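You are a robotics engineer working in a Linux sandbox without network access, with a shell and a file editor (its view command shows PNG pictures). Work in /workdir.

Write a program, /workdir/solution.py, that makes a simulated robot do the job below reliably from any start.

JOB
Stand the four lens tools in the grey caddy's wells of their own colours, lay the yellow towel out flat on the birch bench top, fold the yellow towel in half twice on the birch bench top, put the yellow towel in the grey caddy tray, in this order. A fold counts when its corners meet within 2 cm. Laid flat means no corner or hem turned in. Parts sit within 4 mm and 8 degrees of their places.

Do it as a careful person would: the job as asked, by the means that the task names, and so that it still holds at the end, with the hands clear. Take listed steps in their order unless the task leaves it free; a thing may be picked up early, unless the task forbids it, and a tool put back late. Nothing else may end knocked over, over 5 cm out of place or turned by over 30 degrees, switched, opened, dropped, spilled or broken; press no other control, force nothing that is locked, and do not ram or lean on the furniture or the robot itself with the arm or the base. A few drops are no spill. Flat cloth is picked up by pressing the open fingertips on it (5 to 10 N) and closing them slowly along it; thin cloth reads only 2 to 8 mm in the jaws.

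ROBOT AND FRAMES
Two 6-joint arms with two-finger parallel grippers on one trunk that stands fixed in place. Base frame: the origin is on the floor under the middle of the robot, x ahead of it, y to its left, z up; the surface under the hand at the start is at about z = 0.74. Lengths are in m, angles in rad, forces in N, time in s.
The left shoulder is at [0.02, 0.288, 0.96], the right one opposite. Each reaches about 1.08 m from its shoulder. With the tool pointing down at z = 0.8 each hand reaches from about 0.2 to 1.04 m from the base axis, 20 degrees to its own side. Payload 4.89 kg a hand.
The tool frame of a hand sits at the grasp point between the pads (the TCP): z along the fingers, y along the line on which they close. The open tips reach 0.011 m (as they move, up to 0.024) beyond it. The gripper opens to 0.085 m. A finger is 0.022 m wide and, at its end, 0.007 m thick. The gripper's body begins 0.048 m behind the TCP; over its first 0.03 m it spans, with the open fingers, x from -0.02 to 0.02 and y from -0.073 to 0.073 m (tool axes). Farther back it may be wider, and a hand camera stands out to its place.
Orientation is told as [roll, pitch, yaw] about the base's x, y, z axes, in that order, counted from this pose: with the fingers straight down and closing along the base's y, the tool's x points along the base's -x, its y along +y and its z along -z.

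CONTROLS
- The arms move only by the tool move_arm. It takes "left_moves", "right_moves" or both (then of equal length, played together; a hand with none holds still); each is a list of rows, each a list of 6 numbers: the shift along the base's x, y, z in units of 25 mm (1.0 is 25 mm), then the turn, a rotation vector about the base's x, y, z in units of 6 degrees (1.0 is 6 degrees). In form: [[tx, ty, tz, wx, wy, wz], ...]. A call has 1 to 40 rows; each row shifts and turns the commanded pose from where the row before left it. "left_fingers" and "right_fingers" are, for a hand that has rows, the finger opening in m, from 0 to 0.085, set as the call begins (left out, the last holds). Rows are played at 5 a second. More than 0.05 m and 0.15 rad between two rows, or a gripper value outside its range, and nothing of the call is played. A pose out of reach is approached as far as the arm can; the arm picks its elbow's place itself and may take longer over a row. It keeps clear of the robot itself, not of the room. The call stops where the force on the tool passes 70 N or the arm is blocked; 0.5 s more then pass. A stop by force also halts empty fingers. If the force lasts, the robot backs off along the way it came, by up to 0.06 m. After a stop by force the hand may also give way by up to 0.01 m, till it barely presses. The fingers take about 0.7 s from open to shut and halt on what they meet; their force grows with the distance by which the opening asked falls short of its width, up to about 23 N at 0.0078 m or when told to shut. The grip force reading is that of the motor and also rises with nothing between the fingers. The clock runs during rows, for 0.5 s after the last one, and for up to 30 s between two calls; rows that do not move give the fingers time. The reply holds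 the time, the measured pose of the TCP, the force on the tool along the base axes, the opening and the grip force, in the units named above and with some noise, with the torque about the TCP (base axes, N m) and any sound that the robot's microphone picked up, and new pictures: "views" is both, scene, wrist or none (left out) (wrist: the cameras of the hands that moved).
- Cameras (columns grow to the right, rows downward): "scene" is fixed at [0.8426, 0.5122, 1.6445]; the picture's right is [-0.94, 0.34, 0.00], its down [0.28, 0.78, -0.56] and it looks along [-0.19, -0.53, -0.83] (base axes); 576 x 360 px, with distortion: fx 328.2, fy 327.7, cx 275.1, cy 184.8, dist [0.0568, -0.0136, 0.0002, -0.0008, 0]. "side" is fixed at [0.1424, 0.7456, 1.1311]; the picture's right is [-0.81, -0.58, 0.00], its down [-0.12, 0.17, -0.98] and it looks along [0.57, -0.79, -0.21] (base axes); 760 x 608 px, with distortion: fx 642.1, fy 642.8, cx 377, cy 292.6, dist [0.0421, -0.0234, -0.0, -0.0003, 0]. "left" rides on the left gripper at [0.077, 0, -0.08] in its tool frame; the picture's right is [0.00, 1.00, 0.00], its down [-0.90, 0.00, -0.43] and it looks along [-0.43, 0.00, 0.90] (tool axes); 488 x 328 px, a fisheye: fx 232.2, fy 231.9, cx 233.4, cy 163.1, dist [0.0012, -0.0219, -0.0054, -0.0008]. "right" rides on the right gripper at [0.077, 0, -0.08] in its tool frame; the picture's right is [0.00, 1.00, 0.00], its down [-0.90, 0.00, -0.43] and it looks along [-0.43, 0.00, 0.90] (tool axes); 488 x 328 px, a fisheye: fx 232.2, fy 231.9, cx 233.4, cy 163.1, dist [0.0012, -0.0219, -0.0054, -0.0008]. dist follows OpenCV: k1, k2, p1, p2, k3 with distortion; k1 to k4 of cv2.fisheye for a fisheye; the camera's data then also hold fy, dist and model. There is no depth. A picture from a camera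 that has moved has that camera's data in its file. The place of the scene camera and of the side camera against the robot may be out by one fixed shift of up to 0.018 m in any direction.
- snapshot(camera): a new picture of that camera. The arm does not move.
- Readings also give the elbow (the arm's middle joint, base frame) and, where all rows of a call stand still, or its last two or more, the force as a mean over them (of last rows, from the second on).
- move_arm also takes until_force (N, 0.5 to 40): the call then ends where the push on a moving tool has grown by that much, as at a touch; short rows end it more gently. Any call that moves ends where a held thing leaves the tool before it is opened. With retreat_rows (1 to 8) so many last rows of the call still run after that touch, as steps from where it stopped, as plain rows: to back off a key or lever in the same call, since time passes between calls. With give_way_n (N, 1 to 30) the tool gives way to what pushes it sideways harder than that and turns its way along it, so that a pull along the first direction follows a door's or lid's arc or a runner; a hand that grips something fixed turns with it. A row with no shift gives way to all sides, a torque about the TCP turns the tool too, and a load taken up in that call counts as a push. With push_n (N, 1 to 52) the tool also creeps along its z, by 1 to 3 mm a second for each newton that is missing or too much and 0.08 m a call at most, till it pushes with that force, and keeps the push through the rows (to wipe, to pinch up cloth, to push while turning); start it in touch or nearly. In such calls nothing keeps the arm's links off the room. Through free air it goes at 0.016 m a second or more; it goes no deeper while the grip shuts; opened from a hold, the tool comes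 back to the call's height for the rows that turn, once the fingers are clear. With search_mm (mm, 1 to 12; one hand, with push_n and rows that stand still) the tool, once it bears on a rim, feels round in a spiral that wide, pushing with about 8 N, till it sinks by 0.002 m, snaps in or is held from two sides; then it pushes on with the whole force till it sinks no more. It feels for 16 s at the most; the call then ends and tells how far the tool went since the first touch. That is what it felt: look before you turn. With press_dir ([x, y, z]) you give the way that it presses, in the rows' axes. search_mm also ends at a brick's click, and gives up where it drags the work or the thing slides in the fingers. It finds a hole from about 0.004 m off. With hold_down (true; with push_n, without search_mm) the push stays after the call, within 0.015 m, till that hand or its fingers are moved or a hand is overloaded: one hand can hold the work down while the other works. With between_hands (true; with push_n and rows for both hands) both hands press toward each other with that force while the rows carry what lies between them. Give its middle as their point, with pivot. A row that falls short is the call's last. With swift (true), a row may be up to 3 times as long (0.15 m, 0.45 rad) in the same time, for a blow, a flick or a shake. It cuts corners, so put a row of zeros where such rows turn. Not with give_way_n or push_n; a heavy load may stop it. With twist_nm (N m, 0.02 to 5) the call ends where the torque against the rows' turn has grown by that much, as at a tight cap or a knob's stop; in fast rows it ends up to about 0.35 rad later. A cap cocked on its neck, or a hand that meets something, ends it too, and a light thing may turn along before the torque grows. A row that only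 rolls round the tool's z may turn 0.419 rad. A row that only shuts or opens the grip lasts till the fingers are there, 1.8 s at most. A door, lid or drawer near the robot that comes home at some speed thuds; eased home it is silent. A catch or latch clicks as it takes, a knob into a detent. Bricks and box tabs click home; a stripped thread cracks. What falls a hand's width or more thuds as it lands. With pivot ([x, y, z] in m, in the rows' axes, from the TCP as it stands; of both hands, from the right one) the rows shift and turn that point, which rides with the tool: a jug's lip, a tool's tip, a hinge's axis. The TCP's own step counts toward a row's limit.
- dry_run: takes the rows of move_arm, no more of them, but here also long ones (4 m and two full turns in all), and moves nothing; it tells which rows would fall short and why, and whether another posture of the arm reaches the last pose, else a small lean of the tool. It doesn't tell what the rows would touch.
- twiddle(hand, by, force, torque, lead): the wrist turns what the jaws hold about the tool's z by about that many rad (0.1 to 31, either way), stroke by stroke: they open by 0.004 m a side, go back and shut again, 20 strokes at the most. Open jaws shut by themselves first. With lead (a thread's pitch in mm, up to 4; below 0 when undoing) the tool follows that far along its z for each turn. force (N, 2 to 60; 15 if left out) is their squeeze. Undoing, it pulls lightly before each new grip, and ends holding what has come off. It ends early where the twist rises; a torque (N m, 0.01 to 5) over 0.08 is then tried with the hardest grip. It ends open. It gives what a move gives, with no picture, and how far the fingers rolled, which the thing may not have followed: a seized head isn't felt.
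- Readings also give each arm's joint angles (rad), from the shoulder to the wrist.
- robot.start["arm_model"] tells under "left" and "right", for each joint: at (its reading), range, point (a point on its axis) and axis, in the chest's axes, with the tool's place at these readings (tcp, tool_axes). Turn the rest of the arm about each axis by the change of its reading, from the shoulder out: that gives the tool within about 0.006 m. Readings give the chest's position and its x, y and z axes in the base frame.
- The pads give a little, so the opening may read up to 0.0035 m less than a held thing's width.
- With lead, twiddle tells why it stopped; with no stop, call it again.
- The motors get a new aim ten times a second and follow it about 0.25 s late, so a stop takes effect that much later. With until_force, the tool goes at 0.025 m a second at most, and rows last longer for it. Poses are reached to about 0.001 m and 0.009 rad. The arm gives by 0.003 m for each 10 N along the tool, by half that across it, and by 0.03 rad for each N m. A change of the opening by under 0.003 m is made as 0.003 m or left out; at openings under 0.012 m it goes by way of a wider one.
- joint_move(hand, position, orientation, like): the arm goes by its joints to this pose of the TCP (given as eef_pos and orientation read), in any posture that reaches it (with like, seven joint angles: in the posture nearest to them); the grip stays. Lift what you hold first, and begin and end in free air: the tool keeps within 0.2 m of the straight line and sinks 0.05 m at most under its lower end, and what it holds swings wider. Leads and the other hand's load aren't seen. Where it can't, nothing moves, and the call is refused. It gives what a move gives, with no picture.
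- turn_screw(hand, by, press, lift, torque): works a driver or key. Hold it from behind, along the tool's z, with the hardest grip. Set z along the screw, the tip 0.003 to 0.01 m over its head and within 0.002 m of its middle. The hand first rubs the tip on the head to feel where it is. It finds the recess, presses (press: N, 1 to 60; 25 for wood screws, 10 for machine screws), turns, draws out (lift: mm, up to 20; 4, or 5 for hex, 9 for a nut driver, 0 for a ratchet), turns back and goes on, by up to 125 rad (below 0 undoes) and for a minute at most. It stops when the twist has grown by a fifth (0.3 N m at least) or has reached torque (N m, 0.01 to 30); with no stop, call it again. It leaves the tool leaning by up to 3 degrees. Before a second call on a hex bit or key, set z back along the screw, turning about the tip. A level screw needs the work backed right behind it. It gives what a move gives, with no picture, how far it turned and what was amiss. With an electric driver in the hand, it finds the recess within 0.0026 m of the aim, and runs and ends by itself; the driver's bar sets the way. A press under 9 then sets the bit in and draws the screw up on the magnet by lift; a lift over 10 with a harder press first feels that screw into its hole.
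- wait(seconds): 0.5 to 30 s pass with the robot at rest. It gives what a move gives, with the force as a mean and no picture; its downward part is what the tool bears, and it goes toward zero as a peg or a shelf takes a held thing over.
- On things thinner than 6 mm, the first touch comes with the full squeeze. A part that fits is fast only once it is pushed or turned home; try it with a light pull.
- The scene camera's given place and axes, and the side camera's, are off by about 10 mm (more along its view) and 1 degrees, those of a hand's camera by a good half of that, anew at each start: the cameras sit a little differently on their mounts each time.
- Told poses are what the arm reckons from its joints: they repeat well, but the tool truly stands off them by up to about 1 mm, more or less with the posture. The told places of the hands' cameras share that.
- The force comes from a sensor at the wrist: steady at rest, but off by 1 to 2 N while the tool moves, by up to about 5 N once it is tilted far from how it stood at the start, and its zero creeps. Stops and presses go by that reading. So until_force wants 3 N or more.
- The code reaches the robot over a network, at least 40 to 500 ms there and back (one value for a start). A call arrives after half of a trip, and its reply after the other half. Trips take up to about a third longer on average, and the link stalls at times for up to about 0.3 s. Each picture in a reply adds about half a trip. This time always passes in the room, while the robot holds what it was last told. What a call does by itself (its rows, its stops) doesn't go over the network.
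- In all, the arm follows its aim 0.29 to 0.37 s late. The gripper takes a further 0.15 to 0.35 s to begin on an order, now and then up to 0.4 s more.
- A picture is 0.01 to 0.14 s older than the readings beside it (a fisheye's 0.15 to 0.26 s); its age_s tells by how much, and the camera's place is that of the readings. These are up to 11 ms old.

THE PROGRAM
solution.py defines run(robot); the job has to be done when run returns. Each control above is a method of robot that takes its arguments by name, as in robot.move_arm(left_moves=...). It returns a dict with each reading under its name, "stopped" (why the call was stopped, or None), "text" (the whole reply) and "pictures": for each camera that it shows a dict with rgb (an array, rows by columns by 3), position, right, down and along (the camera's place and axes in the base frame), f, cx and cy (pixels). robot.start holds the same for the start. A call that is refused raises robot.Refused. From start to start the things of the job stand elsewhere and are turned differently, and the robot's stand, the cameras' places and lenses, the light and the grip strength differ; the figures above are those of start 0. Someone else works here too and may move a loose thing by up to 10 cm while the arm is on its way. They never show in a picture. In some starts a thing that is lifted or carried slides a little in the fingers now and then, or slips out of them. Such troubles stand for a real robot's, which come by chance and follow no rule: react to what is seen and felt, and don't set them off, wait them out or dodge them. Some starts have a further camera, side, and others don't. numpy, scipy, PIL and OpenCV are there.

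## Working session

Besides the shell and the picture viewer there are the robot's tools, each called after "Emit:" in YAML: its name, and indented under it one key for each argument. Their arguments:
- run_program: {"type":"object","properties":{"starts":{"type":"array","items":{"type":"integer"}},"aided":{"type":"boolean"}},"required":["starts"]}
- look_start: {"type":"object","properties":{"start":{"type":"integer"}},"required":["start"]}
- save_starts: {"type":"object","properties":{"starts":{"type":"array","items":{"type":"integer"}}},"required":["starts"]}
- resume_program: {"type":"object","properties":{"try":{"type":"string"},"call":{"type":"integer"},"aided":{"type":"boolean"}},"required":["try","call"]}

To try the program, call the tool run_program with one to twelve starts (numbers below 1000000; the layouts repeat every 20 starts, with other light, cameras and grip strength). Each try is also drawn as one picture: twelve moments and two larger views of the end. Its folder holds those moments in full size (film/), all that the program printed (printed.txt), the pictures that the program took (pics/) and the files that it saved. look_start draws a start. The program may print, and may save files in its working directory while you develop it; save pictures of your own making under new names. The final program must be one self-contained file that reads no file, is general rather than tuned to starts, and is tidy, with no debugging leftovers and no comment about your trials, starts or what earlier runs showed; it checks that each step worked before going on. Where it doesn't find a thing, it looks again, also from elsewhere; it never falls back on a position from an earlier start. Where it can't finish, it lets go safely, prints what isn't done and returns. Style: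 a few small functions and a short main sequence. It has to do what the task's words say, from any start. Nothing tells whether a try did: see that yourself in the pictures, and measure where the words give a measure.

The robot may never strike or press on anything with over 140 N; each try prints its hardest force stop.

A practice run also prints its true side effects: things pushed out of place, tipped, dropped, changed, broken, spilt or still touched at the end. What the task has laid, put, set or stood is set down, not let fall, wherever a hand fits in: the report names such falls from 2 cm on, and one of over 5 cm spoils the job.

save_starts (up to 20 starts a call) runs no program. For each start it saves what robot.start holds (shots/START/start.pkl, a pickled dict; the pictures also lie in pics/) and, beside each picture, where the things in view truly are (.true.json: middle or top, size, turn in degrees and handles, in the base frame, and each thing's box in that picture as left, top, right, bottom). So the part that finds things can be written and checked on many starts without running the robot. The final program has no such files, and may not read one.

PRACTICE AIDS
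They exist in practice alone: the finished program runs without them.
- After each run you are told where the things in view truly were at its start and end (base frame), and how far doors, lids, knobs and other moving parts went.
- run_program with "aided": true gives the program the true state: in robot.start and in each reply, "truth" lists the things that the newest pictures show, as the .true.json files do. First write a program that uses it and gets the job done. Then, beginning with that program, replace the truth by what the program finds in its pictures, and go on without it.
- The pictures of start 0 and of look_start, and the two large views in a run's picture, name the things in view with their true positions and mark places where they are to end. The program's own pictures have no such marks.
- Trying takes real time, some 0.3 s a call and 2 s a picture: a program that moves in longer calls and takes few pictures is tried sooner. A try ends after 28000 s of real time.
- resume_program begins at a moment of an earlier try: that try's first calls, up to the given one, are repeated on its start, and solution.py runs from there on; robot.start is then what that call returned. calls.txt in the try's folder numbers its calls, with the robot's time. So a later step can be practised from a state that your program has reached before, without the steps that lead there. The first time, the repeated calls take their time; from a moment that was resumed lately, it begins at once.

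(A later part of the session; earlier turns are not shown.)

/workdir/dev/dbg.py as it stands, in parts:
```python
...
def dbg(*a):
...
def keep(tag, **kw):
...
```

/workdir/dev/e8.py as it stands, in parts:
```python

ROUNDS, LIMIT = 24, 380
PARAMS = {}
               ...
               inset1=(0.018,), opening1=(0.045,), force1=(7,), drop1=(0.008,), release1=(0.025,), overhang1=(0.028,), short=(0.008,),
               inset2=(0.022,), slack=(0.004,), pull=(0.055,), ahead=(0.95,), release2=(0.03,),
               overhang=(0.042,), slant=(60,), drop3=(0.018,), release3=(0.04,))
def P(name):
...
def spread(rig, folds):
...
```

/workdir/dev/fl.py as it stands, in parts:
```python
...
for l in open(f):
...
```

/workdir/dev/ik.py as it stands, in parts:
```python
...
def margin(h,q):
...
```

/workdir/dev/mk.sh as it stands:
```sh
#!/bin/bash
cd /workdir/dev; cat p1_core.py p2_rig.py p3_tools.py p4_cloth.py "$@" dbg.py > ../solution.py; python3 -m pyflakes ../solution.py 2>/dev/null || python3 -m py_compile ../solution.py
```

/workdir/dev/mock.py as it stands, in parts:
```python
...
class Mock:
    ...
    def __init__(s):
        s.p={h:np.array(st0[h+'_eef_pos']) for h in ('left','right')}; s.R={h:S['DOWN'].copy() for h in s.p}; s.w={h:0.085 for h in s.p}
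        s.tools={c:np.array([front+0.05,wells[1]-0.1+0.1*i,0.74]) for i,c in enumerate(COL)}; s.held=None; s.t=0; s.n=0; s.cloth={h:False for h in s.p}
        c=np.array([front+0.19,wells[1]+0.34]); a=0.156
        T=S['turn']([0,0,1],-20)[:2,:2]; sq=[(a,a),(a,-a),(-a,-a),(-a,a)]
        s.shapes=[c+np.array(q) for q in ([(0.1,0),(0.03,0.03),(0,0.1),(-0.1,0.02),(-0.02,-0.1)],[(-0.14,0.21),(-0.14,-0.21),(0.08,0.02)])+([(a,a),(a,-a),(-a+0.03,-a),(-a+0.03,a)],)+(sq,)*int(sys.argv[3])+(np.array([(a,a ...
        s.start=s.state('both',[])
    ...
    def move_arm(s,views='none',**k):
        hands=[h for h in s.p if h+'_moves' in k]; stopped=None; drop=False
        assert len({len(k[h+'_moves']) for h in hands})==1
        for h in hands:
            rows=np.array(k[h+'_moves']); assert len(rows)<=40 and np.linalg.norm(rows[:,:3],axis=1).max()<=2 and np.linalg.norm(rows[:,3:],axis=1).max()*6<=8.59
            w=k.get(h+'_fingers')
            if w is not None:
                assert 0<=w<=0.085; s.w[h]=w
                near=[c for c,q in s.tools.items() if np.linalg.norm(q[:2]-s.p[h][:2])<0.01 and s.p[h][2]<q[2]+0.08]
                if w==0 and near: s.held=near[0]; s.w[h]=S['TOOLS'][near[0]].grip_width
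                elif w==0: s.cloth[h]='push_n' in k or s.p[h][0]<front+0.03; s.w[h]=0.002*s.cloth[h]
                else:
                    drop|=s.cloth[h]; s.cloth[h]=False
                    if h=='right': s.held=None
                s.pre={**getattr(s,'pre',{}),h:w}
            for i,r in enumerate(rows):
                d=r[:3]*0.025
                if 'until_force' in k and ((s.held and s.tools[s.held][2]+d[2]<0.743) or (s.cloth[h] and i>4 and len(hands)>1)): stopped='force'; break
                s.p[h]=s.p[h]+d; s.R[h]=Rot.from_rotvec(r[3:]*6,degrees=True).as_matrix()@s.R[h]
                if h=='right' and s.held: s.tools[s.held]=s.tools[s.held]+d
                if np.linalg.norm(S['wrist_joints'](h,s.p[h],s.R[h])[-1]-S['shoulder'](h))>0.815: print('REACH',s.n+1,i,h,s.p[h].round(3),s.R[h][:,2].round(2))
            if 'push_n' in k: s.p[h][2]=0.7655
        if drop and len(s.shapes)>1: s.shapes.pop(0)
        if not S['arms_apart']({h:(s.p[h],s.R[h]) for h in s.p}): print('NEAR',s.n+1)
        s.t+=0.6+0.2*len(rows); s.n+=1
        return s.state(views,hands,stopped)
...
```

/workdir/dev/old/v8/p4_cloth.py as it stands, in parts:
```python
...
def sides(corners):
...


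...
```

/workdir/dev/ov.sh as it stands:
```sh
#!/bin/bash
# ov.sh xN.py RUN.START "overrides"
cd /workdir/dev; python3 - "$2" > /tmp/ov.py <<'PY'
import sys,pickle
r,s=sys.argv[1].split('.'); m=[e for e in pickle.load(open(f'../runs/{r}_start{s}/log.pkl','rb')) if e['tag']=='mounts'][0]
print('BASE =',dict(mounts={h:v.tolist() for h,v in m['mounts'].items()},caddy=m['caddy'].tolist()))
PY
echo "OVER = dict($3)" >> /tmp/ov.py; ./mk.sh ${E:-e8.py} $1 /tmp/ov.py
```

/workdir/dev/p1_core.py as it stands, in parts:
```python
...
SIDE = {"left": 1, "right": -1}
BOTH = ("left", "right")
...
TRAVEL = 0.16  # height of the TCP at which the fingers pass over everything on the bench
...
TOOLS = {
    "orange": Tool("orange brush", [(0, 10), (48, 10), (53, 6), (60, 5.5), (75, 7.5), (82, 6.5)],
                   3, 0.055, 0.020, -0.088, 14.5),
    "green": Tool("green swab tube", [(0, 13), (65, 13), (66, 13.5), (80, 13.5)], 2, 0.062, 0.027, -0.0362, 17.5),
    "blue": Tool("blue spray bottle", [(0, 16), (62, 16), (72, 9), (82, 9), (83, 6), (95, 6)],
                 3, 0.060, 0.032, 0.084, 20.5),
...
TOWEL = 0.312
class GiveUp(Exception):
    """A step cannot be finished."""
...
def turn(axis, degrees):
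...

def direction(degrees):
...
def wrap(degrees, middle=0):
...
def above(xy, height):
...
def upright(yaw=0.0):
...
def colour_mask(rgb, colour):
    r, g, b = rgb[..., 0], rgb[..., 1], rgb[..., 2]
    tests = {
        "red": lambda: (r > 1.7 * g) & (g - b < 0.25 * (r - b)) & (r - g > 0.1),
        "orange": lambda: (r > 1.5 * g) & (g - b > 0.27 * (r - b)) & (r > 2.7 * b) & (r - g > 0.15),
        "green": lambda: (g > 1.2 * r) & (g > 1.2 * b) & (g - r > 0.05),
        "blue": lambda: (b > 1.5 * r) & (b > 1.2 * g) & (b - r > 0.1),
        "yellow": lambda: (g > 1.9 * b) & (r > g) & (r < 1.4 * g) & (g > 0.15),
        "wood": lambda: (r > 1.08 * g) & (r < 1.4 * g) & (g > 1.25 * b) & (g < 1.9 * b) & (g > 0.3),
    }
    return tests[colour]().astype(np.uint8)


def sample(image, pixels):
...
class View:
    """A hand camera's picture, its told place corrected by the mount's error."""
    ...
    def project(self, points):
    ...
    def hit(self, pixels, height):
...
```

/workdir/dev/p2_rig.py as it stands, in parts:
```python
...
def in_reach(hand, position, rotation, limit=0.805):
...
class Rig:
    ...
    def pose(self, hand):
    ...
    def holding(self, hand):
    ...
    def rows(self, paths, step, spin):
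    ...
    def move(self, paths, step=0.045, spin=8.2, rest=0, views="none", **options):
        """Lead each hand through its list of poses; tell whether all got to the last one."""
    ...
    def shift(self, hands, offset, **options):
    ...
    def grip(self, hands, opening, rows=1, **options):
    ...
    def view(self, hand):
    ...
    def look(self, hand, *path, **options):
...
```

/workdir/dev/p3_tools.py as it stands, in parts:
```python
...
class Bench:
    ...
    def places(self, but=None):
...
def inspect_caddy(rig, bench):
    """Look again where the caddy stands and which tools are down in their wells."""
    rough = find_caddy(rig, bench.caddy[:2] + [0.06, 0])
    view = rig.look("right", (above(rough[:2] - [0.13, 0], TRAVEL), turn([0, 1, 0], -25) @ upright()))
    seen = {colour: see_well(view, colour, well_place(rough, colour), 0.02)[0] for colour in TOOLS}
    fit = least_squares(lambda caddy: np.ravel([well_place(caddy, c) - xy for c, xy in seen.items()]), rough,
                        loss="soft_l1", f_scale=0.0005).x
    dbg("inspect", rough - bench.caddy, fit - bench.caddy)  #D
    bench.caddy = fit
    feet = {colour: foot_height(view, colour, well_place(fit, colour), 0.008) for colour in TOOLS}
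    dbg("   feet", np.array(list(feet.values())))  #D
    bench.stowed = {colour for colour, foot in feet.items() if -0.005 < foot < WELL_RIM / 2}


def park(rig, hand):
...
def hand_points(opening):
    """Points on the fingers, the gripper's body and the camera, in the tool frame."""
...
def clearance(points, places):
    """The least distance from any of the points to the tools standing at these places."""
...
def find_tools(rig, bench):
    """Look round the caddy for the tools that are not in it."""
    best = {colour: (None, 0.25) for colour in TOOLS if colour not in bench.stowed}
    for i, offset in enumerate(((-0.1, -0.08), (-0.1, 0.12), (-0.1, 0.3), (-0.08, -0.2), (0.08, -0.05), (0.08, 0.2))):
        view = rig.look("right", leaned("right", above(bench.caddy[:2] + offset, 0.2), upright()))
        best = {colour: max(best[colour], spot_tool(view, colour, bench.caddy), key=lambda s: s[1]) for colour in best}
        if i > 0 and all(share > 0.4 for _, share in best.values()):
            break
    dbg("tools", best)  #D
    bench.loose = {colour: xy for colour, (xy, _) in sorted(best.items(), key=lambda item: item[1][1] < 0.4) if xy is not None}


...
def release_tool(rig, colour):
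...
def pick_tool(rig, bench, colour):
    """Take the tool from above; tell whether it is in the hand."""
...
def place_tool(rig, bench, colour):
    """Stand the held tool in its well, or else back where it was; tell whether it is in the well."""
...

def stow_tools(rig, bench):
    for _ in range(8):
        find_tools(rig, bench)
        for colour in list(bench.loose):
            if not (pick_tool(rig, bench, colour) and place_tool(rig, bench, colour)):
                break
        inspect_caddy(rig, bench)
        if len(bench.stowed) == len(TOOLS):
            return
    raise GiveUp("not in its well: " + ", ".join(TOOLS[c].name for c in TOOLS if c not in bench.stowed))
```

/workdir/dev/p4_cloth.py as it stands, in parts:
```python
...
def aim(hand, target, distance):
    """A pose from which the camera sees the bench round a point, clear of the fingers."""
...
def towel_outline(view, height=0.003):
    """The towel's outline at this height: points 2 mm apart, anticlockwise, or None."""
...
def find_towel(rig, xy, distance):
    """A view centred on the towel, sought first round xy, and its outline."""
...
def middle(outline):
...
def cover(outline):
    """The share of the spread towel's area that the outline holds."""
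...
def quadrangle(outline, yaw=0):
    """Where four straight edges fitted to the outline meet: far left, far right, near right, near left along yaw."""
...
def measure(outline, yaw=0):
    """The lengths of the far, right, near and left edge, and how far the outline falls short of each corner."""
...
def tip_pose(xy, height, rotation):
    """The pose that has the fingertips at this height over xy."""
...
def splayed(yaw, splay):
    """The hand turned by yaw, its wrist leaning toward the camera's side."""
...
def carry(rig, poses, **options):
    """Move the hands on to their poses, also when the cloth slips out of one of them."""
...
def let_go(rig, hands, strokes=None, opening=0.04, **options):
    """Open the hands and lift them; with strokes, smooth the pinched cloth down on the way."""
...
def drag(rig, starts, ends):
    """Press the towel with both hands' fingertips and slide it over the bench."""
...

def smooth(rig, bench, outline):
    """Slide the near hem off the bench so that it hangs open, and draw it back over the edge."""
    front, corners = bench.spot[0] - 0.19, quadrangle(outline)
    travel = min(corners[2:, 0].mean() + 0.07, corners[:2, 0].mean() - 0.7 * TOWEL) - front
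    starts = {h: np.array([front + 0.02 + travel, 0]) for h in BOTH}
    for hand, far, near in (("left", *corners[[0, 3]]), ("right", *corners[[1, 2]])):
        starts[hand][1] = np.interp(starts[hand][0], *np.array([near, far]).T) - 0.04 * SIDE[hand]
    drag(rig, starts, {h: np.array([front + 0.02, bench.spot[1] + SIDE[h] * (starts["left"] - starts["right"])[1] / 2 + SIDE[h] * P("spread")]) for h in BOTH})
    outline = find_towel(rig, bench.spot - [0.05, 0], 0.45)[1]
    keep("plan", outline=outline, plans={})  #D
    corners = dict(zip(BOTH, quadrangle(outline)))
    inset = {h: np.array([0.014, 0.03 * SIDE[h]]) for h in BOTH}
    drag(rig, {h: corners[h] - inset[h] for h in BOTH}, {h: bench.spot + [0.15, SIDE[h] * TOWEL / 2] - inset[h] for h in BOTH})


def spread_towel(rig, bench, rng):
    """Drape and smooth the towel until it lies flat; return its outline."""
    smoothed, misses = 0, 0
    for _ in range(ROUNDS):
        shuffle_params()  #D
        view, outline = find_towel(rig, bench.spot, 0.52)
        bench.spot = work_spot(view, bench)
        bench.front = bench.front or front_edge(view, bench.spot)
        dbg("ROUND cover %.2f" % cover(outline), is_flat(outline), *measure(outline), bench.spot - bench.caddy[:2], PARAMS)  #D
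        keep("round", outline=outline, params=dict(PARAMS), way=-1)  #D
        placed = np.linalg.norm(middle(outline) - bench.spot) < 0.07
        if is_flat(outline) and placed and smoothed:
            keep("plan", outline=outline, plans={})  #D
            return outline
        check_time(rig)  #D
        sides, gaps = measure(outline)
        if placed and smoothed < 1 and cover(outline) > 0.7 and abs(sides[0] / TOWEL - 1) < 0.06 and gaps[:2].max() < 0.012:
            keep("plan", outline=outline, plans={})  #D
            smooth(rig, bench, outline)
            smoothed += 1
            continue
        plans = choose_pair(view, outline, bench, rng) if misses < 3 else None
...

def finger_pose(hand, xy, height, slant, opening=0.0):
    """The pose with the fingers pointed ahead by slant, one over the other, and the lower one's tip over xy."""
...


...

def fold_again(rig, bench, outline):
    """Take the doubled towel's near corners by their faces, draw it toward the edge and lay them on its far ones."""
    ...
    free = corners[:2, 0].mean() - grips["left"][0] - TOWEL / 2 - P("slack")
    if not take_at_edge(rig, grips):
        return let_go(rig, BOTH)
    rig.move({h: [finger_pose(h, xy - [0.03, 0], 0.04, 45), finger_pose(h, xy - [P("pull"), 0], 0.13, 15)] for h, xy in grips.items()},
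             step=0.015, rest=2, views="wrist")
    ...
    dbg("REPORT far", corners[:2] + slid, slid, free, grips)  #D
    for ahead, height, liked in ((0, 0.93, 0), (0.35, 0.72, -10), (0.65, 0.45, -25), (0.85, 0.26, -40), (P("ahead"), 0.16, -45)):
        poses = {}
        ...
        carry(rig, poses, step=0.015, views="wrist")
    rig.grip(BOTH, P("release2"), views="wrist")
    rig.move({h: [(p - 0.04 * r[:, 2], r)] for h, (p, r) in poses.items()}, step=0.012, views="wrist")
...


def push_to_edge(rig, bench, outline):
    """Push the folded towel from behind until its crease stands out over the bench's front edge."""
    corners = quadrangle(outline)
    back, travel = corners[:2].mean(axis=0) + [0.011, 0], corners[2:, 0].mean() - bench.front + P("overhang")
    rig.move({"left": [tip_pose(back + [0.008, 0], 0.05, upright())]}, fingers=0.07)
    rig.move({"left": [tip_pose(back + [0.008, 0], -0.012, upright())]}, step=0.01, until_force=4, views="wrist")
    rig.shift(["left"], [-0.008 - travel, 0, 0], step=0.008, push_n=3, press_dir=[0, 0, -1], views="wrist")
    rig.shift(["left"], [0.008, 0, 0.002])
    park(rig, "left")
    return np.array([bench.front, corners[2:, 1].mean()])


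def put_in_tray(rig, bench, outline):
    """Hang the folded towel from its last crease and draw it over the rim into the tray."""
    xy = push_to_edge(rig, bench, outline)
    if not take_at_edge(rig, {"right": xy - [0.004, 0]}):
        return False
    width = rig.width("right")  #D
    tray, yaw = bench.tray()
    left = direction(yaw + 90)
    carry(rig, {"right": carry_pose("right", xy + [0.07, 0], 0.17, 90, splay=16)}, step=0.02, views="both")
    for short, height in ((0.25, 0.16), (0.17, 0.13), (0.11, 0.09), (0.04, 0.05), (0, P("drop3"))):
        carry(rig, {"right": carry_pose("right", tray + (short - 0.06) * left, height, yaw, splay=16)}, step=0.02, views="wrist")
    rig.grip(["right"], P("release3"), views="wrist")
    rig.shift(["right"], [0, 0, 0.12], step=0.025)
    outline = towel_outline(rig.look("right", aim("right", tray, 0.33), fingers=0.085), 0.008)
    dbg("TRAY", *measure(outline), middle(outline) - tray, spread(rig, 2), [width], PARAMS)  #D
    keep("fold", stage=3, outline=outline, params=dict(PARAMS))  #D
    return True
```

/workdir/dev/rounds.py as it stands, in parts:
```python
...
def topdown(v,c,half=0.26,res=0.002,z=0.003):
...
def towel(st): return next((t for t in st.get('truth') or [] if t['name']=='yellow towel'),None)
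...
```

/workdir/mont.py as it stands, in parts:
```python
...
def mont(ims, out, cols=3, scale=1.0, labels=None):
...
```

```bash
cd /workdir/dev
python3 - <<'EOF'
s=open('p1_core.py').read()
s=s.replace('(b > 1.5 * r) & (b > 1.2 * g) & (b - r > 0.1)','(b > 1.3 * r) & (b > 1.12 * g) & (b - r > 0.07)')
open('p1_core.py','w').write(s)

s=open('p3_tools.py').read()
s=s.replace('(above(rough[:2] - [0.13, 0], TRAVEL), turn([0, 1, 0], -25) @ upright())','(above(rough[:2] - [0.1, 0], 0.17), turn([0, 1, 0], -38) @ upright())')
s=s.replace('best = {colour: (None, 0.25) for colour','best = {colour: (None, 0.15) for colour')
a=s.index('def stow_tools')
s=s[:a]+'''def see_lying(view, colour, xy):
    """The middle of a tool lying near xy and the direction from its foot to its top, or None."""
    tool = TOOLS[colour]
    length, radius = tool.profile[tool.coloured - 1][0] / 1000, tool.grip_width / 2
    count, labels = cv2.connectedComponents(colour_mask(view.rgb, colour))
    patches = [view.hit(np.argwhere(labels == label)[:, ::-1], radius) for label in range(1, count)]
    patch = max(patches, key=lambda p: (np.linalg.norm(p - xy, axis=1) < 0.04).sum(), default=np.zeros((1, 2)))
    centre, size, angle = cv2.minAreaRect(patch.astype(np.float32))
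    if max(size) < 0.8 * length or max(size) < 1.3 * min(size):
        return None

    def contrast(yaw):
        top = centre + np.outer(max(size) / 2 + np.linspace(0.003, 0.013, 6), direction(yaw))
        left, on, right = (sample(view.rgb, view.project(above(top + k * (radius + 0.006) * direction(yaw + 90), radius))) for k in (1, 0, -1))
        return min(abs(on - left).sum(), abs(on - right).sum())

    along = angle + 90 * (size[1] > size[0])
    return np.array(centre), max((along, along + 180), key=contrast)


def stand_up(rig, bench, colour):
    """If the tool lies on its side, take it with the hand leaning and stand it up; tell whether it lay."""
    lying = see_lying(rig.look("right", aim("right", bench.loose[colour], 0.28), fingers=0.085), colour, bench.loose[colour])
    dbg("lying", colour, lying)  #D
    if lying is None:
        return False
    (xy, along), opening = lying, TOOLS[colour].grip_width + 0.016
    lean = 45 if abs(wrap(along)) < 100 else -35
    rotation = splayed(wrap(along + 180 * (lean < 0)), -lean)
    rig.move({"right": [tip_pose(xy, TRAVEL, rotation), tip_pose(xy, 0.06, rotation)]}, fingers=opening)
    rig.move({"right": [tip_pose(xy, -0.004, rotation)]}, step=0.005, until_force=5)
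    rig.shift(["right"], [0, 0, 0.006])
    rig.grip(["right"], 0.0, views="wrist")
    if rig.holding("right"):
        points, others = hand_points(opening), bench.places(colour)
        rotation = max((splayed(yaw, np.copysign(90, lean) - lean) for yaw in range(-90, 91, 15)),
                       key=lambda r: min(clearance(points @ r.T + above(xy, 0.045), others), 0.03) + 0.005 * r[0, 2])
        rig.move({"right": [tip_pose(xy, 0.13, rig.pose("right")[1]), tip_pose(xy, 0.13, rotation), tip_pose(xy, 0.07, rotation)]}, step=0.025, views="wrist")
        rig.move({"right": [tip_pose(xy, 0.005, rotation)]}, step=0.004, until_force=3, views="wrist")
    release_tool(rig, colour)
    return True


def stow_tools(rig, bench):
    failures = collections.Counter()
    for _ in range(10):
        find_tools(rig, bench)
        for colour in sorted(bench.loose, key=lambda colour: failures[colour]):
            fallen = failures[colour] and stand_up(rig, bench, colour)
            if fallen or not (pick_tool(rig, bench, colour) and place_tool(rig, bench, colour)):
                failures[colour] += 1
                break
        inspect_caddy(rig, bench)
        if len(bench.stowed) == len(TOOLS):
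            return
    raise GiveUp("not in its well: " + ", ".join(TOOLS[c].name for c in TOOLS if c not in bench.stowed))
'''
open('p3_tools.py','w').write(s)

s=open('p4_cloth.py').read()
# smoothing
a=s.index('def smooth(rig'); b=s.index('def spread_towel')
s=s[:a]+'''def pad_place(outline, xy, inward):
    """The first place from xy on at which both fingertips rest on the towel."""
    for place in xy + np.outer(np.arange(0, 0.08, 0.004), inward):
        if all(cv2.pointPolygonTest(outline.astype(np.float32), tuple(place + offset), False) > 0
               for offset in itertools.product((-0.009, 0.009), (-0.02, 0.02))):
            break
    return place


def smooth(rig, bench, outline):
    """Slide the near hem off the bench so that it hangs open, and draw it back over the edge."""
    corners = quadrangle(outline)
    x = min(corners[2:, 0].mean() + 0.09, corners[:2, 0].mean() - 0.63 * TOWEL)
    starts = {h: pad_place(outline, [x, np.interp(x, *corners[side].T) - 0.04 * SIDE[h]], [0, -SIDE[h]])
              for h, side in zip(BOTH, ([3, 0], [2, 1]))}
    half = (starts["left"] - starts["right"])[1] / 2 + P("spread")
    drag(rig, starts, {h: np.array([bench.front + 0.018, bench.spot[1] + SIDE[h] * half]) for h in BOTH})
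    outline = find_towel(rig, bench.spot - [0.05, 0], 0.45)[1]
    keep("plan", outline=outline, plans={})  #D
    corners = dict(zip(BOTH, quadrangle(outline)))
    starts = {h: pad_place(outline, corners[h] - [0.014, 0.03 * SIDE[h]], [-0.7, -0.7 * SIDE[h]]) for h in BOTH}
    drag(rig, starts, {h: starts[h] + [bench.front + TOWEL + 0.025, bench.spot[1] + SIDE[h] * TOWEL / 2] - corners[h] for h in BOTH})


'''+s[b:]
s=s.replace('''        if placed and smoothed < 1 and cover(outline) > 0.7 and abs(sides[0] / TOWEL - 1) < 0.06 and gaps[:2].max() < 0.012:''',
'''        nearly = cover(outline) > 0.65 and sides[0] > 0.85 * TOWEL
        if placed and nearly and smoothed < (2 if gaps[:2].max() < 0.011 else 1):''')
# second fold and transfer
a=s.index('def finger_pose'); b=s.index('def fold_again')
s=s[:a]+'''def finger_pose(hand, xy, height, slant, opening=0.0, yaw=0):
    """The pose with the fingers one over the other, pointed along yaw by slant, and the lower one's tip over xy."""
    for slant in range(slant, max(slant, 20) + 1, 5):
        rotation = turn([0, 0, 1], yaw) @ turn([0, 1, 0], -slant) @ splayed(-90 * SIDE[hand], 16)
        position = above(xy, height) - rotation @ [0, -SIDE[hand] * opening / 2, 0.024 - 1.8 * opening ** 2]
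        if in_reach(hand, position, rotation, 0.785):
            break
    return position, rotation


def take_at_edge(rig, places, slant):
    """Bring the lower fingers up under cloth that stands out over the bench's edge, and close on its faces."""
    def path(opening, *stations):
        return {h: [finger_pose(h, xy - [short, 0], height, slant, opening) for short, height in stations] for h, xy in places.items()}

    rig.move(path(0.075, (slant / 1000, 0.1), (slant / 1000, -0.036)), fingers=0.075, views="wrist")
    rig.move(path(0.075, (0, -0.036)), step=0.01, until_force=5, views="both")
    for opening, height in ((0.05, -0.017), (0.024, -0.003), (0.0, 0.006)):
        rig.move(path(opening, (0, height)), fingers=opening, rest=2 if opening else 4, views="wrist")
    return all(map(rig.holding, places))


'''+s[b:]
s=s.replace('take_at_edge(rig, grips):','take_at_edge(rig, grips, 45):')
s=s.replace('finger_pose(h, xy - [0.03, 0], 0.04, 45)','finger_pose(h, xy - [0.03, 0], 0.04, 40)')
a=s.index('    for ahead, height, liked in'); b=s.index('    rig.grip(BOTH, P("release2")')
s=s[:a]+'''    for ahead, height, slant in ((0, 0.93, 0), (0.35, 0.72, -10), (0.65, 0.45, -25), (0.85, 0.26, -40), (P("ahead"), 0.16, -45)):
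        poses = {h: finger_pose(h, hinges[h] + [ahead * free, 0], height * free, slant) for h in BOTH}
        carry(rig, poses, step=0.015, views="wrist")
'''+s[b:]
a=s.index('def push_to_edge')
s=s[:a]+'''def push_to_edge(rig, bench, outline):
    """Push the folded towel from behind until its crease stands out over the bench's edge; return its place there."""
    for _ in range(3):
        back, crease = quadrangle(outline).reshape(2, 2, 2).mean(axis=1)
        if crease[0] < bench.front - 0.022:
            return np.array([bench.front - 0.003, crease[1]])
        rig.move({"left": [tip_pose(back + [0.022, 0], 0.05, upright())]}, fingers=0.07)
        rig.move({"left": [tip_pose(back + [0.022, 0], -0.012, upright())]}, step=0.01, until_force=4, views="wrist")
        rig.shift(["left"], [bench.front - P("overhang") - crease[0] - 0.012, 0, 0], step=0.008, push_n=3, press_dir=[0, 0, -1], views="wrist")
        rig.move({"left": [(rig.pose("left")[0] + [0.01, 0, height], upright()) for height in (0.002, 0.06)]})
        outline = find_towel(rig, [bench.front + 0.04, crease[1]], 0.36)[1]
    return None


def put_in_tray(rig, bench, outline):
    """Take the folded towel by its last crease and draw it over the bench and the rim into the tray."""
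    inspect_caddy(rig, bench)
    xy = push_to_edge(rig, bench, outline)
    park(rig, "left")
    if xy is None or not take_at_edge(rig, {"right": xy}, 60):
        return let_go(rig, ["right"])
    width = rig.width("right")  #D
    tray, yaw = bench.tray()
    left = direction(yaw + 90)
    for place, height, slant, course in ((xy - [0.05, 0], 0.05, 10, 0), (xy + [0.1, 0], 0.055, -15, 0),
                                         ([tray[0] - 0.08, xy[1] - 0.02], 0.055, -15, -30), (tray + 0.21 * left, 0.06, -20, -75),
                                         (tray + 0.1 * left, 0.06, -25, yaw - 90), (tray + 0.02 * left, 0.05, -25, yaw - 90),
                                         (tray - 0.035 * left, P("drop3"), -30, yaw - 90)):
        carry(rig, {"right": finger_pose("right", place, height, slant, yaw=course)}, step=0.02, views="wrist")
    rig.grip(["right"], P("release3"), views="wrist")
    rig.shift(["right"], -0.08 * rig.pose("right")[1][:, 2], step=0.015)
    outline = towel_outline(rig.look("right", aim("right", tray, 0.33), fingers=0.085), 0.008)
    dbg("TRAY", *measure(outline), middle(outline) - tray, spread(rig, 2), [width], PARAMS)  #D
    keep("fold", stage=3, outline=outline, params=dict(PARAMS))  #D
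    return True
'''
open('p4_cloth.py','w').write(s)
s=open('e8.py').read()
s=s.replace('drop3=(0.018,), release3=(0.04,)','drop3=(0.022,), release3=(0.035,)').replace('ahead=(0.95,)','ahead=(0.96,)').replace('ROUNDS, LIMIT = 24, 380','ROUNDS, LIMIT = 24, 520')
open('e8.py','w').write(s)

# mock: joint limits
s=open('mock.py').read()
if 'ik' not in s:
    s=s.replace("bx,by=","sys.path.insert(0,'/workdir/dev'); import ik\nQ={h:None for h in ('left','right')}\nbx,by=",1)
    s=s.replace("            if 'push_n' in k:","""                if i%4==3 or i==len(rows)-1:
                    Q[h],e=ik.ik(h,s.p[h],s.R[h],Q[h]); m=ik.margin(h,Q[h])
                    if m[0]<0.02 or e>0.002: print('JOINT',s.n+1,i,h,s.p[h].round(3),s.R[h][:,2].round(2),round(m[0],2),m[1],round(e,3))
            if 'push_n' in k:""",1)
    s=s.replace("np.array(sq)/2+[0.016,0.0],","np.array(sq)/2+[-0.1,-0.03],")
    s=s.replace("            if 'push_n' in k: s.p[h][2]=0.7655","            if 'push_n' in k: s.p[h][2]=0.7655\n            if k.get('push_n')==3: s.shapes[0]=s.shapes[0]+[rows[:,0].sum()*0.025+0.012,0]")
    open('mock.py','w').write(s)
EOF
./mk.sh e8.py; for b in "0.9525 0.30" "0.7525 0.30" "0.8025 0.15" "0.9025 0.15" "0.8025 0.35"; do (python3 mock.py $b 1 2>&1 | tail -8 | sed "s/^/$b: /") & done; wait
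```

```text
0.7525 0.30:     xy = push_to_edge(rig, bench, outline)
0.7525 0.30:   File "/workdir/solution.py", line 1115, in push_to_edge
0.7525 0.30:     outline = find_towel(rig, [bench.front + 0.04, crease[1]], 0.36)[1]
0.7525 0.30:               ~~~~~~~~~~^^^^^^^^^^^^^^^^^^^^^^^^^^^^^^^^^^^^^^^^^^^^
0.7525 0.30:   File "/workdir/solution.py", line 677, in find_towel
0.7525 0.30:     view = overview(rig, xy + offset, distance if offset == (0, 0) else 0.55)
0.7525 0.30:                          ~~~^~~~~~~~
0.7525 0.30: TypeError: can only concatenate list (not "tuple") to list
0.9025 0.15:     xy = push_to_edge(rig, bench, outline)
0.9025 0.15:   File "/workdir/solution.py", line 1115, in push_to_edge
0.9025 0.15:     outline = find_towel(rig, [bench.front + 0.04, crease[1]], 0.36)[1]
0.9025 0.15:               ~~~~~~~~~~^^^^^^^^^^^^^^^^^^^^^^^^^^^^^^^^^^^^^^^^^^^^
0.9025 0.15:   File "/workdir/solution.py", line 677, in find_towel
0.9025 0.15:     view = overview(rig, xy + offset, distance if offset == (0, 0) else 0.55)
0.9025 0.15:                          ~~~^~~~~~~~
0.9025 0.15: TypeError: can only concatenate list (not "tuple") to list
0.8025 0.15:     xy = push_to_edge(rig, bench, outline)
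0.8025 0.15:   File "/workdir/solution.py", line 1115, in push_to_edge
0.8025 0.15:     outline = find_towel(rig, [bench.front + 0.04, crease[1]], 0.36)[1]
0.8025 0.15:               ~~~~~~~~~~^^^^^^^^^^^^^^^^^^^^^^^^^^^^^^^^^^^^^^^^^^^^
0.8025 0.15:   File "/workdir/solution.py", line 677, in find_towel
0.8025 0.15:     view = overview(rig, xy + offset, distance if offset == (0, 0) else 0.55)
0.8025 0.15:                          ~~~^~~~~~~~
0.8025 0.15: TypeError: can only concatenate list (not "tuple") to list
0.8025 0.35:     xy = push_to_edge(rig, bench, outline)
0.8025 0.35:   File "/workdir/solution.py", line 1115, in push_to_edge
0.8025 0.35:     outline = find_towel(rig, [bench.front + 0.04, crease[1]], 0.36)[1]
0.8025 0.35:               ~~~~~~~~~~^^^^^^^^^^^^^^^^^^^^^^^^^^^^^^^^^^^^^^^^^^^^
0.8025 0.35:   File "/workdir/solution.py", line 677, in find_towel
0.8025 0.35:     view = overview(rig, xy + offset, distance if offset == (0, 0) else 0.55)
0.8025 0.35:                          ~~~^~~~~~~~
0.8025 0.35: TypeError: can only concatenate list (not "tuple") to list
0.9525 0.30:     xy = push_to_edge(rig, bench, outline)
0.9525 0.30:   File "/workdir/solution.py", line 1115, in push_to_edge
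0.9525 0.30:     outline = find_towel(rig, [bench.front + 0.04, crease[1]], 0.36)[1]
0.9525 0.30:               ~~~~~~~~~~^^^^^^^^^^^^^^^^^^^^^^^^^^^^^^^^^^^^^^^^^^^^
0.9525 0.30:   File "/workdir/solution.py", line 677, in find_towel
0.9525 0.30:     view = overview(rig, xy + offset, distance if offset == (0, 0) else 0.55)
0.9525 0.30:                          ~~~^~~~~~~~
0.9525 0.30: TypeError: can only concatenate list (not "tuple") to list
```

```bash
cd /workdir/dev
sed -i 's/find_towel(rig, \[bench.front + 0.04, crease\[1\]\], 0.36)/find_towel(rig, np.array([bench.front + 0.04, crease[1]]), 0.36)/' p4_cloth.py
sed -i 's/others), 0.03) + 0.005 \* r\[0, 2\])/others), 0.03) - 0.005 * abs(r[0, 2]))/' p3_tools.py
./mk.sh e8.py; for b in "0.9525 0.30" "0.7525 0.30" "0.8025 0.15" "0.9025 0.15" "0.8025 0.35"; do (python3 mock.py $b 1 2>&1 | tail -8 | sed "s/^/$b: /") & done; wait; sed -n 1,40p ../runs/030_start56/dbg.txt | grep -v towel | cut -c1-200 | sed -n 12,34p; ./ov.sh x8.py 021.8 "stage=2"
```

```text
0.9025 0.15: done
0.8025 0.15: done
0.7525 0.30: JOINT 151 15 left [0.388 0.199 0.808] [ 0.68 -0.28 -0.68] 0.02 3 0.0
0.7525 0.30: JOINT 151 17 left [0.388 0.199 0.74 ] [ 0.68 -0.28 -0.68] -0.03 4 0.0
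0.7525 0.30: JOINT 156 3 left [0.371 0.202 0.798] [ 0.62 -0.28 -0.74] -0.02 3 0.0
0.7525 0.30: done
0.8025 0.35: JOINT 156 3 left [0.421 0.252 0.798] [ 0.62 -0.28 -0.74] 0.01 3 0.0
0.8025 0.35: done
0.9525 0.30: done
#10 t=34.2 r=53 17 L [0.4996, 0.4806, 1.0101] [0, 0, 0] F[-0.4, -0.3, -0.6] w0.0851/0 {}
#11 t=36.1 r=57 5 R [0.5532, -0.379, 0.9398] [0, 0, 0] F[-0.3, -0.4, -0.1] w0.0851/0 {'views': 'wrist'}
#12 t=38.8 r=61 7 R [0.5533, -0.1796, 0.9404] [0, 0, 0] F[-0.1, -0.4, -0.1] w0.0851/0 {'views': 'wrist'}
tools {'orange': (array([ 0.57282848, -0.27805715]), 0.7053207755088806), 'green': (array([ 0.55376121, -0.4217117 ]), 0.5530389547348022), 'blue': (array([ 0.52777292, -0.28357506]), 0.53094816207885
#13 t=41.0 r=65 5 R [0.5727, -0.2785, 0.884] [0, 0, 0] F[0.4, -0.2, 0.5] w0.0364/0 {'views': 'wrist', 'right_fingers': 0.036}
pick orange -0.0 [0.5718, -0.2776] 0.6607877612113953 False
#14 t=42.7 r=67 1 R [0.5718, -0.2775, 0.8811] [0, 0, 0] F[-0.1, -0.4, 0.2] w0.0364/0 {}
#15 t=47.2 r=72 18 R [0.5719, -0.2775, 0.794] [0, 0, 0] F[-0.1, -0.2, 0.4] w0.0364/0 {'until_force': 6}
#16 t=49.0 r=76 1 R [0.5718, -0.2775, 0.794] [0, 0, 0] F[0.1, 0.0, 0.7] w0.0196/23 {'views': 'wrist', 'right_fingers': 0.0}
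carry orange 0 0.062
#17 t=50.7 r=78 3 R [0.5717, -0.2775, 0.8574] [0, 0, 0] F[-0.2, 0.2, -0.5] w0.0196/23 {}
#18 t=52.5 r=82 8 R [0.6692, -0.3682, 0.8568] [0, 0, 0] F[-0.1, 0.1, 0.1] w0.0000/18 {'views': 'wrist'} stopped in row 6 (right hand): the held thing left the tool; the commanded pose is now the measu
   well [0.007, -0.0061] 0.8540380001068115
#19 t=54.4 r=84 1 R [0.6696, -0.3686, 0.8567] [0, 0, 0] F[0.0, -0.2, 0.1] w0.0339/0 {'right_fingers': 0.034}
#20 t=55.6 r=85 1 R [0.6689, -0.368, 0.9] [0, 0, 0] F[-0.1, -0.2, 0.0] w0.0339/0 {}
#21 t=57.5 r=89 5 R [0.7135, -0.2993, 0.9798] [0, 0, 0] F[-0.3, -0.4, -0.1] w0.0339/0 {'views': 'wrist'}
#22 t=60.0 r=93 7 R [0.5239, -0.2971, 0.9005] [0, -25, 0] F[-1.1, -0.4, -0.8] w0.0339/0 {'views': 'wrist'}
inspect [0.0008, 0.0017, -0.0062] [0.0002, -0.0001, -0.0034]
   feet [-0.016, -0.018, -0.027, -0.03]
#23 t=62.5 r=97 6 R [0.5533, -0.3793, 0.9393] [0, 0, 0] F[0.0, 0.0, 0.1] w0.0339/0 {'views': 'wrist'}
#24 t=65.2 r=101 7 R [0.5541, -0.1784, 0.9401] [0, 0, 0] F[-0.1, -0.2, 0.1] w0.0339/0 {'views': 'wrist'}
#25 t=67.8 r=106 6 R [0.5535, 0.0007, 0.9402] [0, 0, 0] F[0.1, -0.1, 0.1] w0.0339/0 {'views': 'wrist'}
#26 t=71.9 r=111 14 R [0.5742, -0.4991, 0.9404] [0, 0, 0] F[-0.2, 0.0, 0.1] w0.0339/0 {'views': 'wrist'}
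```

Emit:
resume_program:
  try: "037_start8"
  call: 152
  aided: true

```text
start 8: the program ran to its end; ended at 503 s after 38 calls; force stops 0; side effects: lens towel on the floor; picture: runs/040_start8/film.png
truly, at the start (base frame, m): blue spray bottle middle [0.616, -0.183, 0.787], turned 16.0 degrees; red blower middle [0.58, 0.147, 0.796], turned 15.0 degrees; green swab tube middle [0.636, -0.287, 0.78], turned -158.0 degrees; orange brush middle [0.598, -0.082, 0.781], turned -56.0 degrees; yellow towel middle [0.769, 0.212, 0.759], its own corners [[0.795, 0.225, 0.745], [0.88, 0.221, 0.757], [0.708, 0.121, 0.741], [0.648, 0.191, 0.741]], 26% lying open; birch bench top top [0.902, 0.35, 0.74], turned -90.0 degrees; grey caddy tray top [0.845, -0.15, 0.744], turned -90.0 degrees; grey caddy middle [0.817, -0.15, 0.753], turned -90.0 degrees; teal t-shirt middle [0.792, 0.563, 0.784], its own corners (two of the hem, then the upper outer ends) [[0.698, 0.555, 0.743], [0.802, 0.581, 0.742], [0.711, 0.434, 0.752], [0.723, 0.622, 0.741]], the middle of its top edge [0.902, 0.531, 0.745], 12% lying open
truly, at the end (base frame, m): blue spray bottle middle [0.704, -0.067, 0.791], turned 16.0 degrees; red blower middle [0.705, -0.127, 0.8], turned -30.0 degrees; green swab tube middle [0.642, -0.171, 0.753], turned -147.0 degrees; orange brush middle [0.704, -0.237, 0.785], turned -63.0 degrees; yellow towel middle [0.543, 0.155, 0.019], its own corners [[0.585, 0.3, 0.001], [0.561, 0.23, 0.015], [0.47, 0.162, 0.001], [0.555, 0.112, 0.003]], 28% lying open; birch bench top top [0.902, 0.35, 0.74], turned -90.0 degrees; grey caddy tray top [0.845, -0.15, 0.744], turned -90.0 degrees; teal t-shirt middle [0.792, 0.563, 0.784],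 its own corners (two of the hem, then the upper outer ends) [[0.698, 0.555, 0.743], [0.802, 0.581, 0.742], [0.711, 0.434, 0.752], [0.723, 0.622, 0.741]], the middle of its top edge [0.902, 0.531, 0.745], 12% lying open
```

```bash
cd /workdir/dev; python3 fl.py 040; echo; grep -E 'REPORT|edge|feet' ../runs/040_start8/dbg.txt | cut -c1-350; python3 seq.py 6 0.65 040.8:left:4,7,15,16,23 040.8:right:18,27,29,30,31,32,33,34,35,36,37,38,40
```

```text
#1 L 790,218,334 w853/0 R 604,-250,256 w853/0   | 849,220,5 841,230,2 531,227,-9 538,216,-11
#2 L 750,151,332 w853/0 R 544,-250,256 w853/0 
#3 L 527,211,-24 w753/0 R 528,89,-24 w753/0 
#4 L 573,212,-23 w753/0 R 573,88,-24 w753/0   | 849,220,5 841,230,2 531,227,-8 538,216,-11
#5 L 561,213,-11 w505/0 R 560,87,-11 w505/0   | 849,220,5 841,230,2 533,225,8 540,215,3
#6 L 548,214,-3 w243/0 R 549,86,-3 w243/0   | 849,220,5 841,230,2 544,223,25 546,220,14
#7 L 540,215,0 w24/35 R 540,87,0 w24/35   | 848,221,5 840,232,2 536,226,28 542,221,21
#8 L 495,214,127 w24/35 R 495,85,127 w24/35   | 727,223,5 718,233,2 494,225,155 495,221,147
#9 L 571,219,121 w24/35 R 566,90,122 w24/35   | 728,223,5 720,233,2 571,230,150 570,226,142
#10 L 622,219,95 w24/34 R 616,92,94 w24/35   | 729,223,5 721,233,2 623,229,122 620,225,115
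#11 L 666,219,57 w24/35 R 660,91,56 w24/35   | 729,223,5 721,233,2 668,230,84 665,226,78
#12 L 699,219,27 w24/35 R 690,91,30 w24/35   | 729,223,5 721,233,2 702,230,54 697,225,50
#13 L 714,219,14 w24/35 R 704,91,18 w24/35   | 730,222,5 726,231,3 717,230,40 712,225,36
#14 L 714,219,13 w305/0 R 704,91,18 w305/0   | 730,224,5 726,232,3 726,228,29 717,223,26
#15 L 742,230,40 w305/0 R 723,80,50 w305/0   | 731,225,1 726,233,1 732,233,2 719,229,5
#16 L 705,155,282 w853/0 R 497,-250,256 w853/0 
FOLD2 [0.1617, 0.161, 0.1602, 0.1583] [0.0026, 0.0028, 0.0039, 0.0036] ('TRUE', [6, 8, 9, 9, 13, 14], 0.761) [0] 
#17 R 764,-151,216 w853/0 
#18 R 603,-151,146 w853/0 
#19 L 754,155,50 w705/0 
#20 L 754,155,-8 w705/0  stopped in row 7 (left hand): the force on the tool changed by as much as was asked; the 
#21 L 686,156,-8 w705/1   | 675,225,1 670,233,1 675,233,2 662,229,5
#22 L 697,156,51 w705/0 
#23 L 654,153,242 w853/0 R 448,-250,257 w853/0 
#24 L 697,156,50 w705/0 
#25 L 697,155,-8 w705/0  stopped in row 7 (left hand): the force on the tool changed by as much as was asked; the 
#26 L 661,156,-8 w705/1   | 650,225,2 645,234,2 646,235,3 630,232,5
#27 L 671,155,51 w705/0 
#28 L 654,153,242 w853/0 R 448,-250,256 w853/0   | 651,225,2 645,234,1 646,235,3 630,232,5
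#29 L 673,157,50 w705/0 
#30 L 673,157,-8 w705/0  stopped in row 7 (left hand): the force on the tool changed by as much as was asked; the 
#31 L 626,157,-8 w705/0   | 554,239,-21 550,238,-75 525,239,-144 512,210,-239
#32 L 635,157,51 w705/0 
#33 L 655,152,241 w853/0 R 448,-250,256 w853/0   | 585,300,-739 561,230,-725 470,162,-739 555,112,-737
#34 L 582,-97,435 w853/0 R 449,-477,256 w853/0 
#35 L 573,23,242 w853/0 R 367,-358,256 w853/0 
#36 L 500,481,247 w853/0 
#37 R 367,-358,256 w397/0 
#38 R 367,-358,256 w397/0 
REPORT 18:27:03 {'stage': 2}
REPORT front -0.1445
   edge [0.006, 0.0] 0.3956725318374595
   edge [-0.0007, 0.0013] 0.39873156051699854
REPORT far [[0.7313, 0.2345], [0.7253, 0.0755]] [-0.1197, 0.0013] 0.1322 {'left': array([0.5556964 , 0.20766885]), 'right': array([0.5556964, 0.0923194])}
   feet [-0.0, -0.019, 0.002, 0.001]
```

View /tmp/a.png

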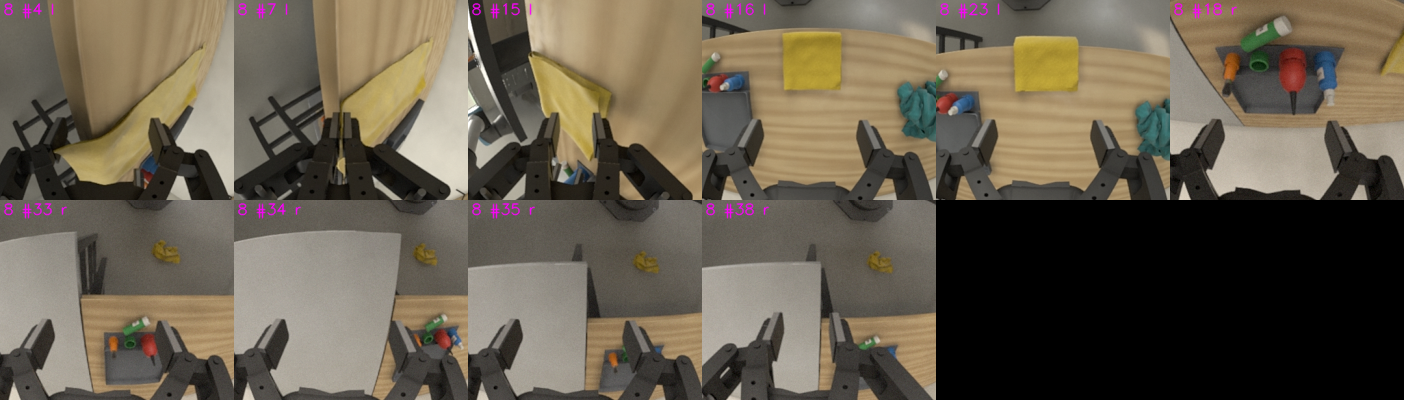

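```bash
cd /workdir/dev; cat > /tmp/c.py <<'EOF'
import sys,pickle,re; sys.argv=['x']
exec(open('rounds.py').read().split("if __name__")[0])
L=pickle.load(open('../runs/040_start8/log.pkl','rb')); m=[e for e in L if e['tag']=='mounts'][0]
ims=[]
for e in L:
    if e['tag']=='pic' and e['n'] in (2,16,23,28):
        v=View(e['st']['pictures']['left'],m['mounts']['left']); o=towel_outline(v); print(e['n'],v.place.round(3),quadrangle(o).round(3).tolist(),o[:,0].min().round(3))
        im,f=topdown(v,middle(o),0.18,0.001)
        for p in o: cv2.circle(im,f(p),0,(255,0,0),1)
        cv2.line(im,f([0.559,-1]),f([0.559,1]),(0,0,255),1); ims.append(im)
mont(ims,'/tmp/a.png',4,1,['']*4)
EOF
python3 /tmp/c.py
```

```text
2 [0.688 0.154 1.205] [[0.851, 0.233], [0.845, 0.074], [0.55, 0.07], [0.546, 0.23]] 0.538
16 [0.642 0.157 1.155] [[0.731, 0.236], [0.733, 0.075], [0.572, 0.074], [0.572, 0.234]] 0.571
23 [0.592 0.156 1.116] [[0.674, 0.236], [0.677, 0.075], [0.54, 0.073], [0.542, 0.233]] 0.54
28 [0.592 0.155 1.115] [[0.65, 0.237], [0.651, 0.077], [0.553, 0.071], [0.551, 0.234]] 0.548
```

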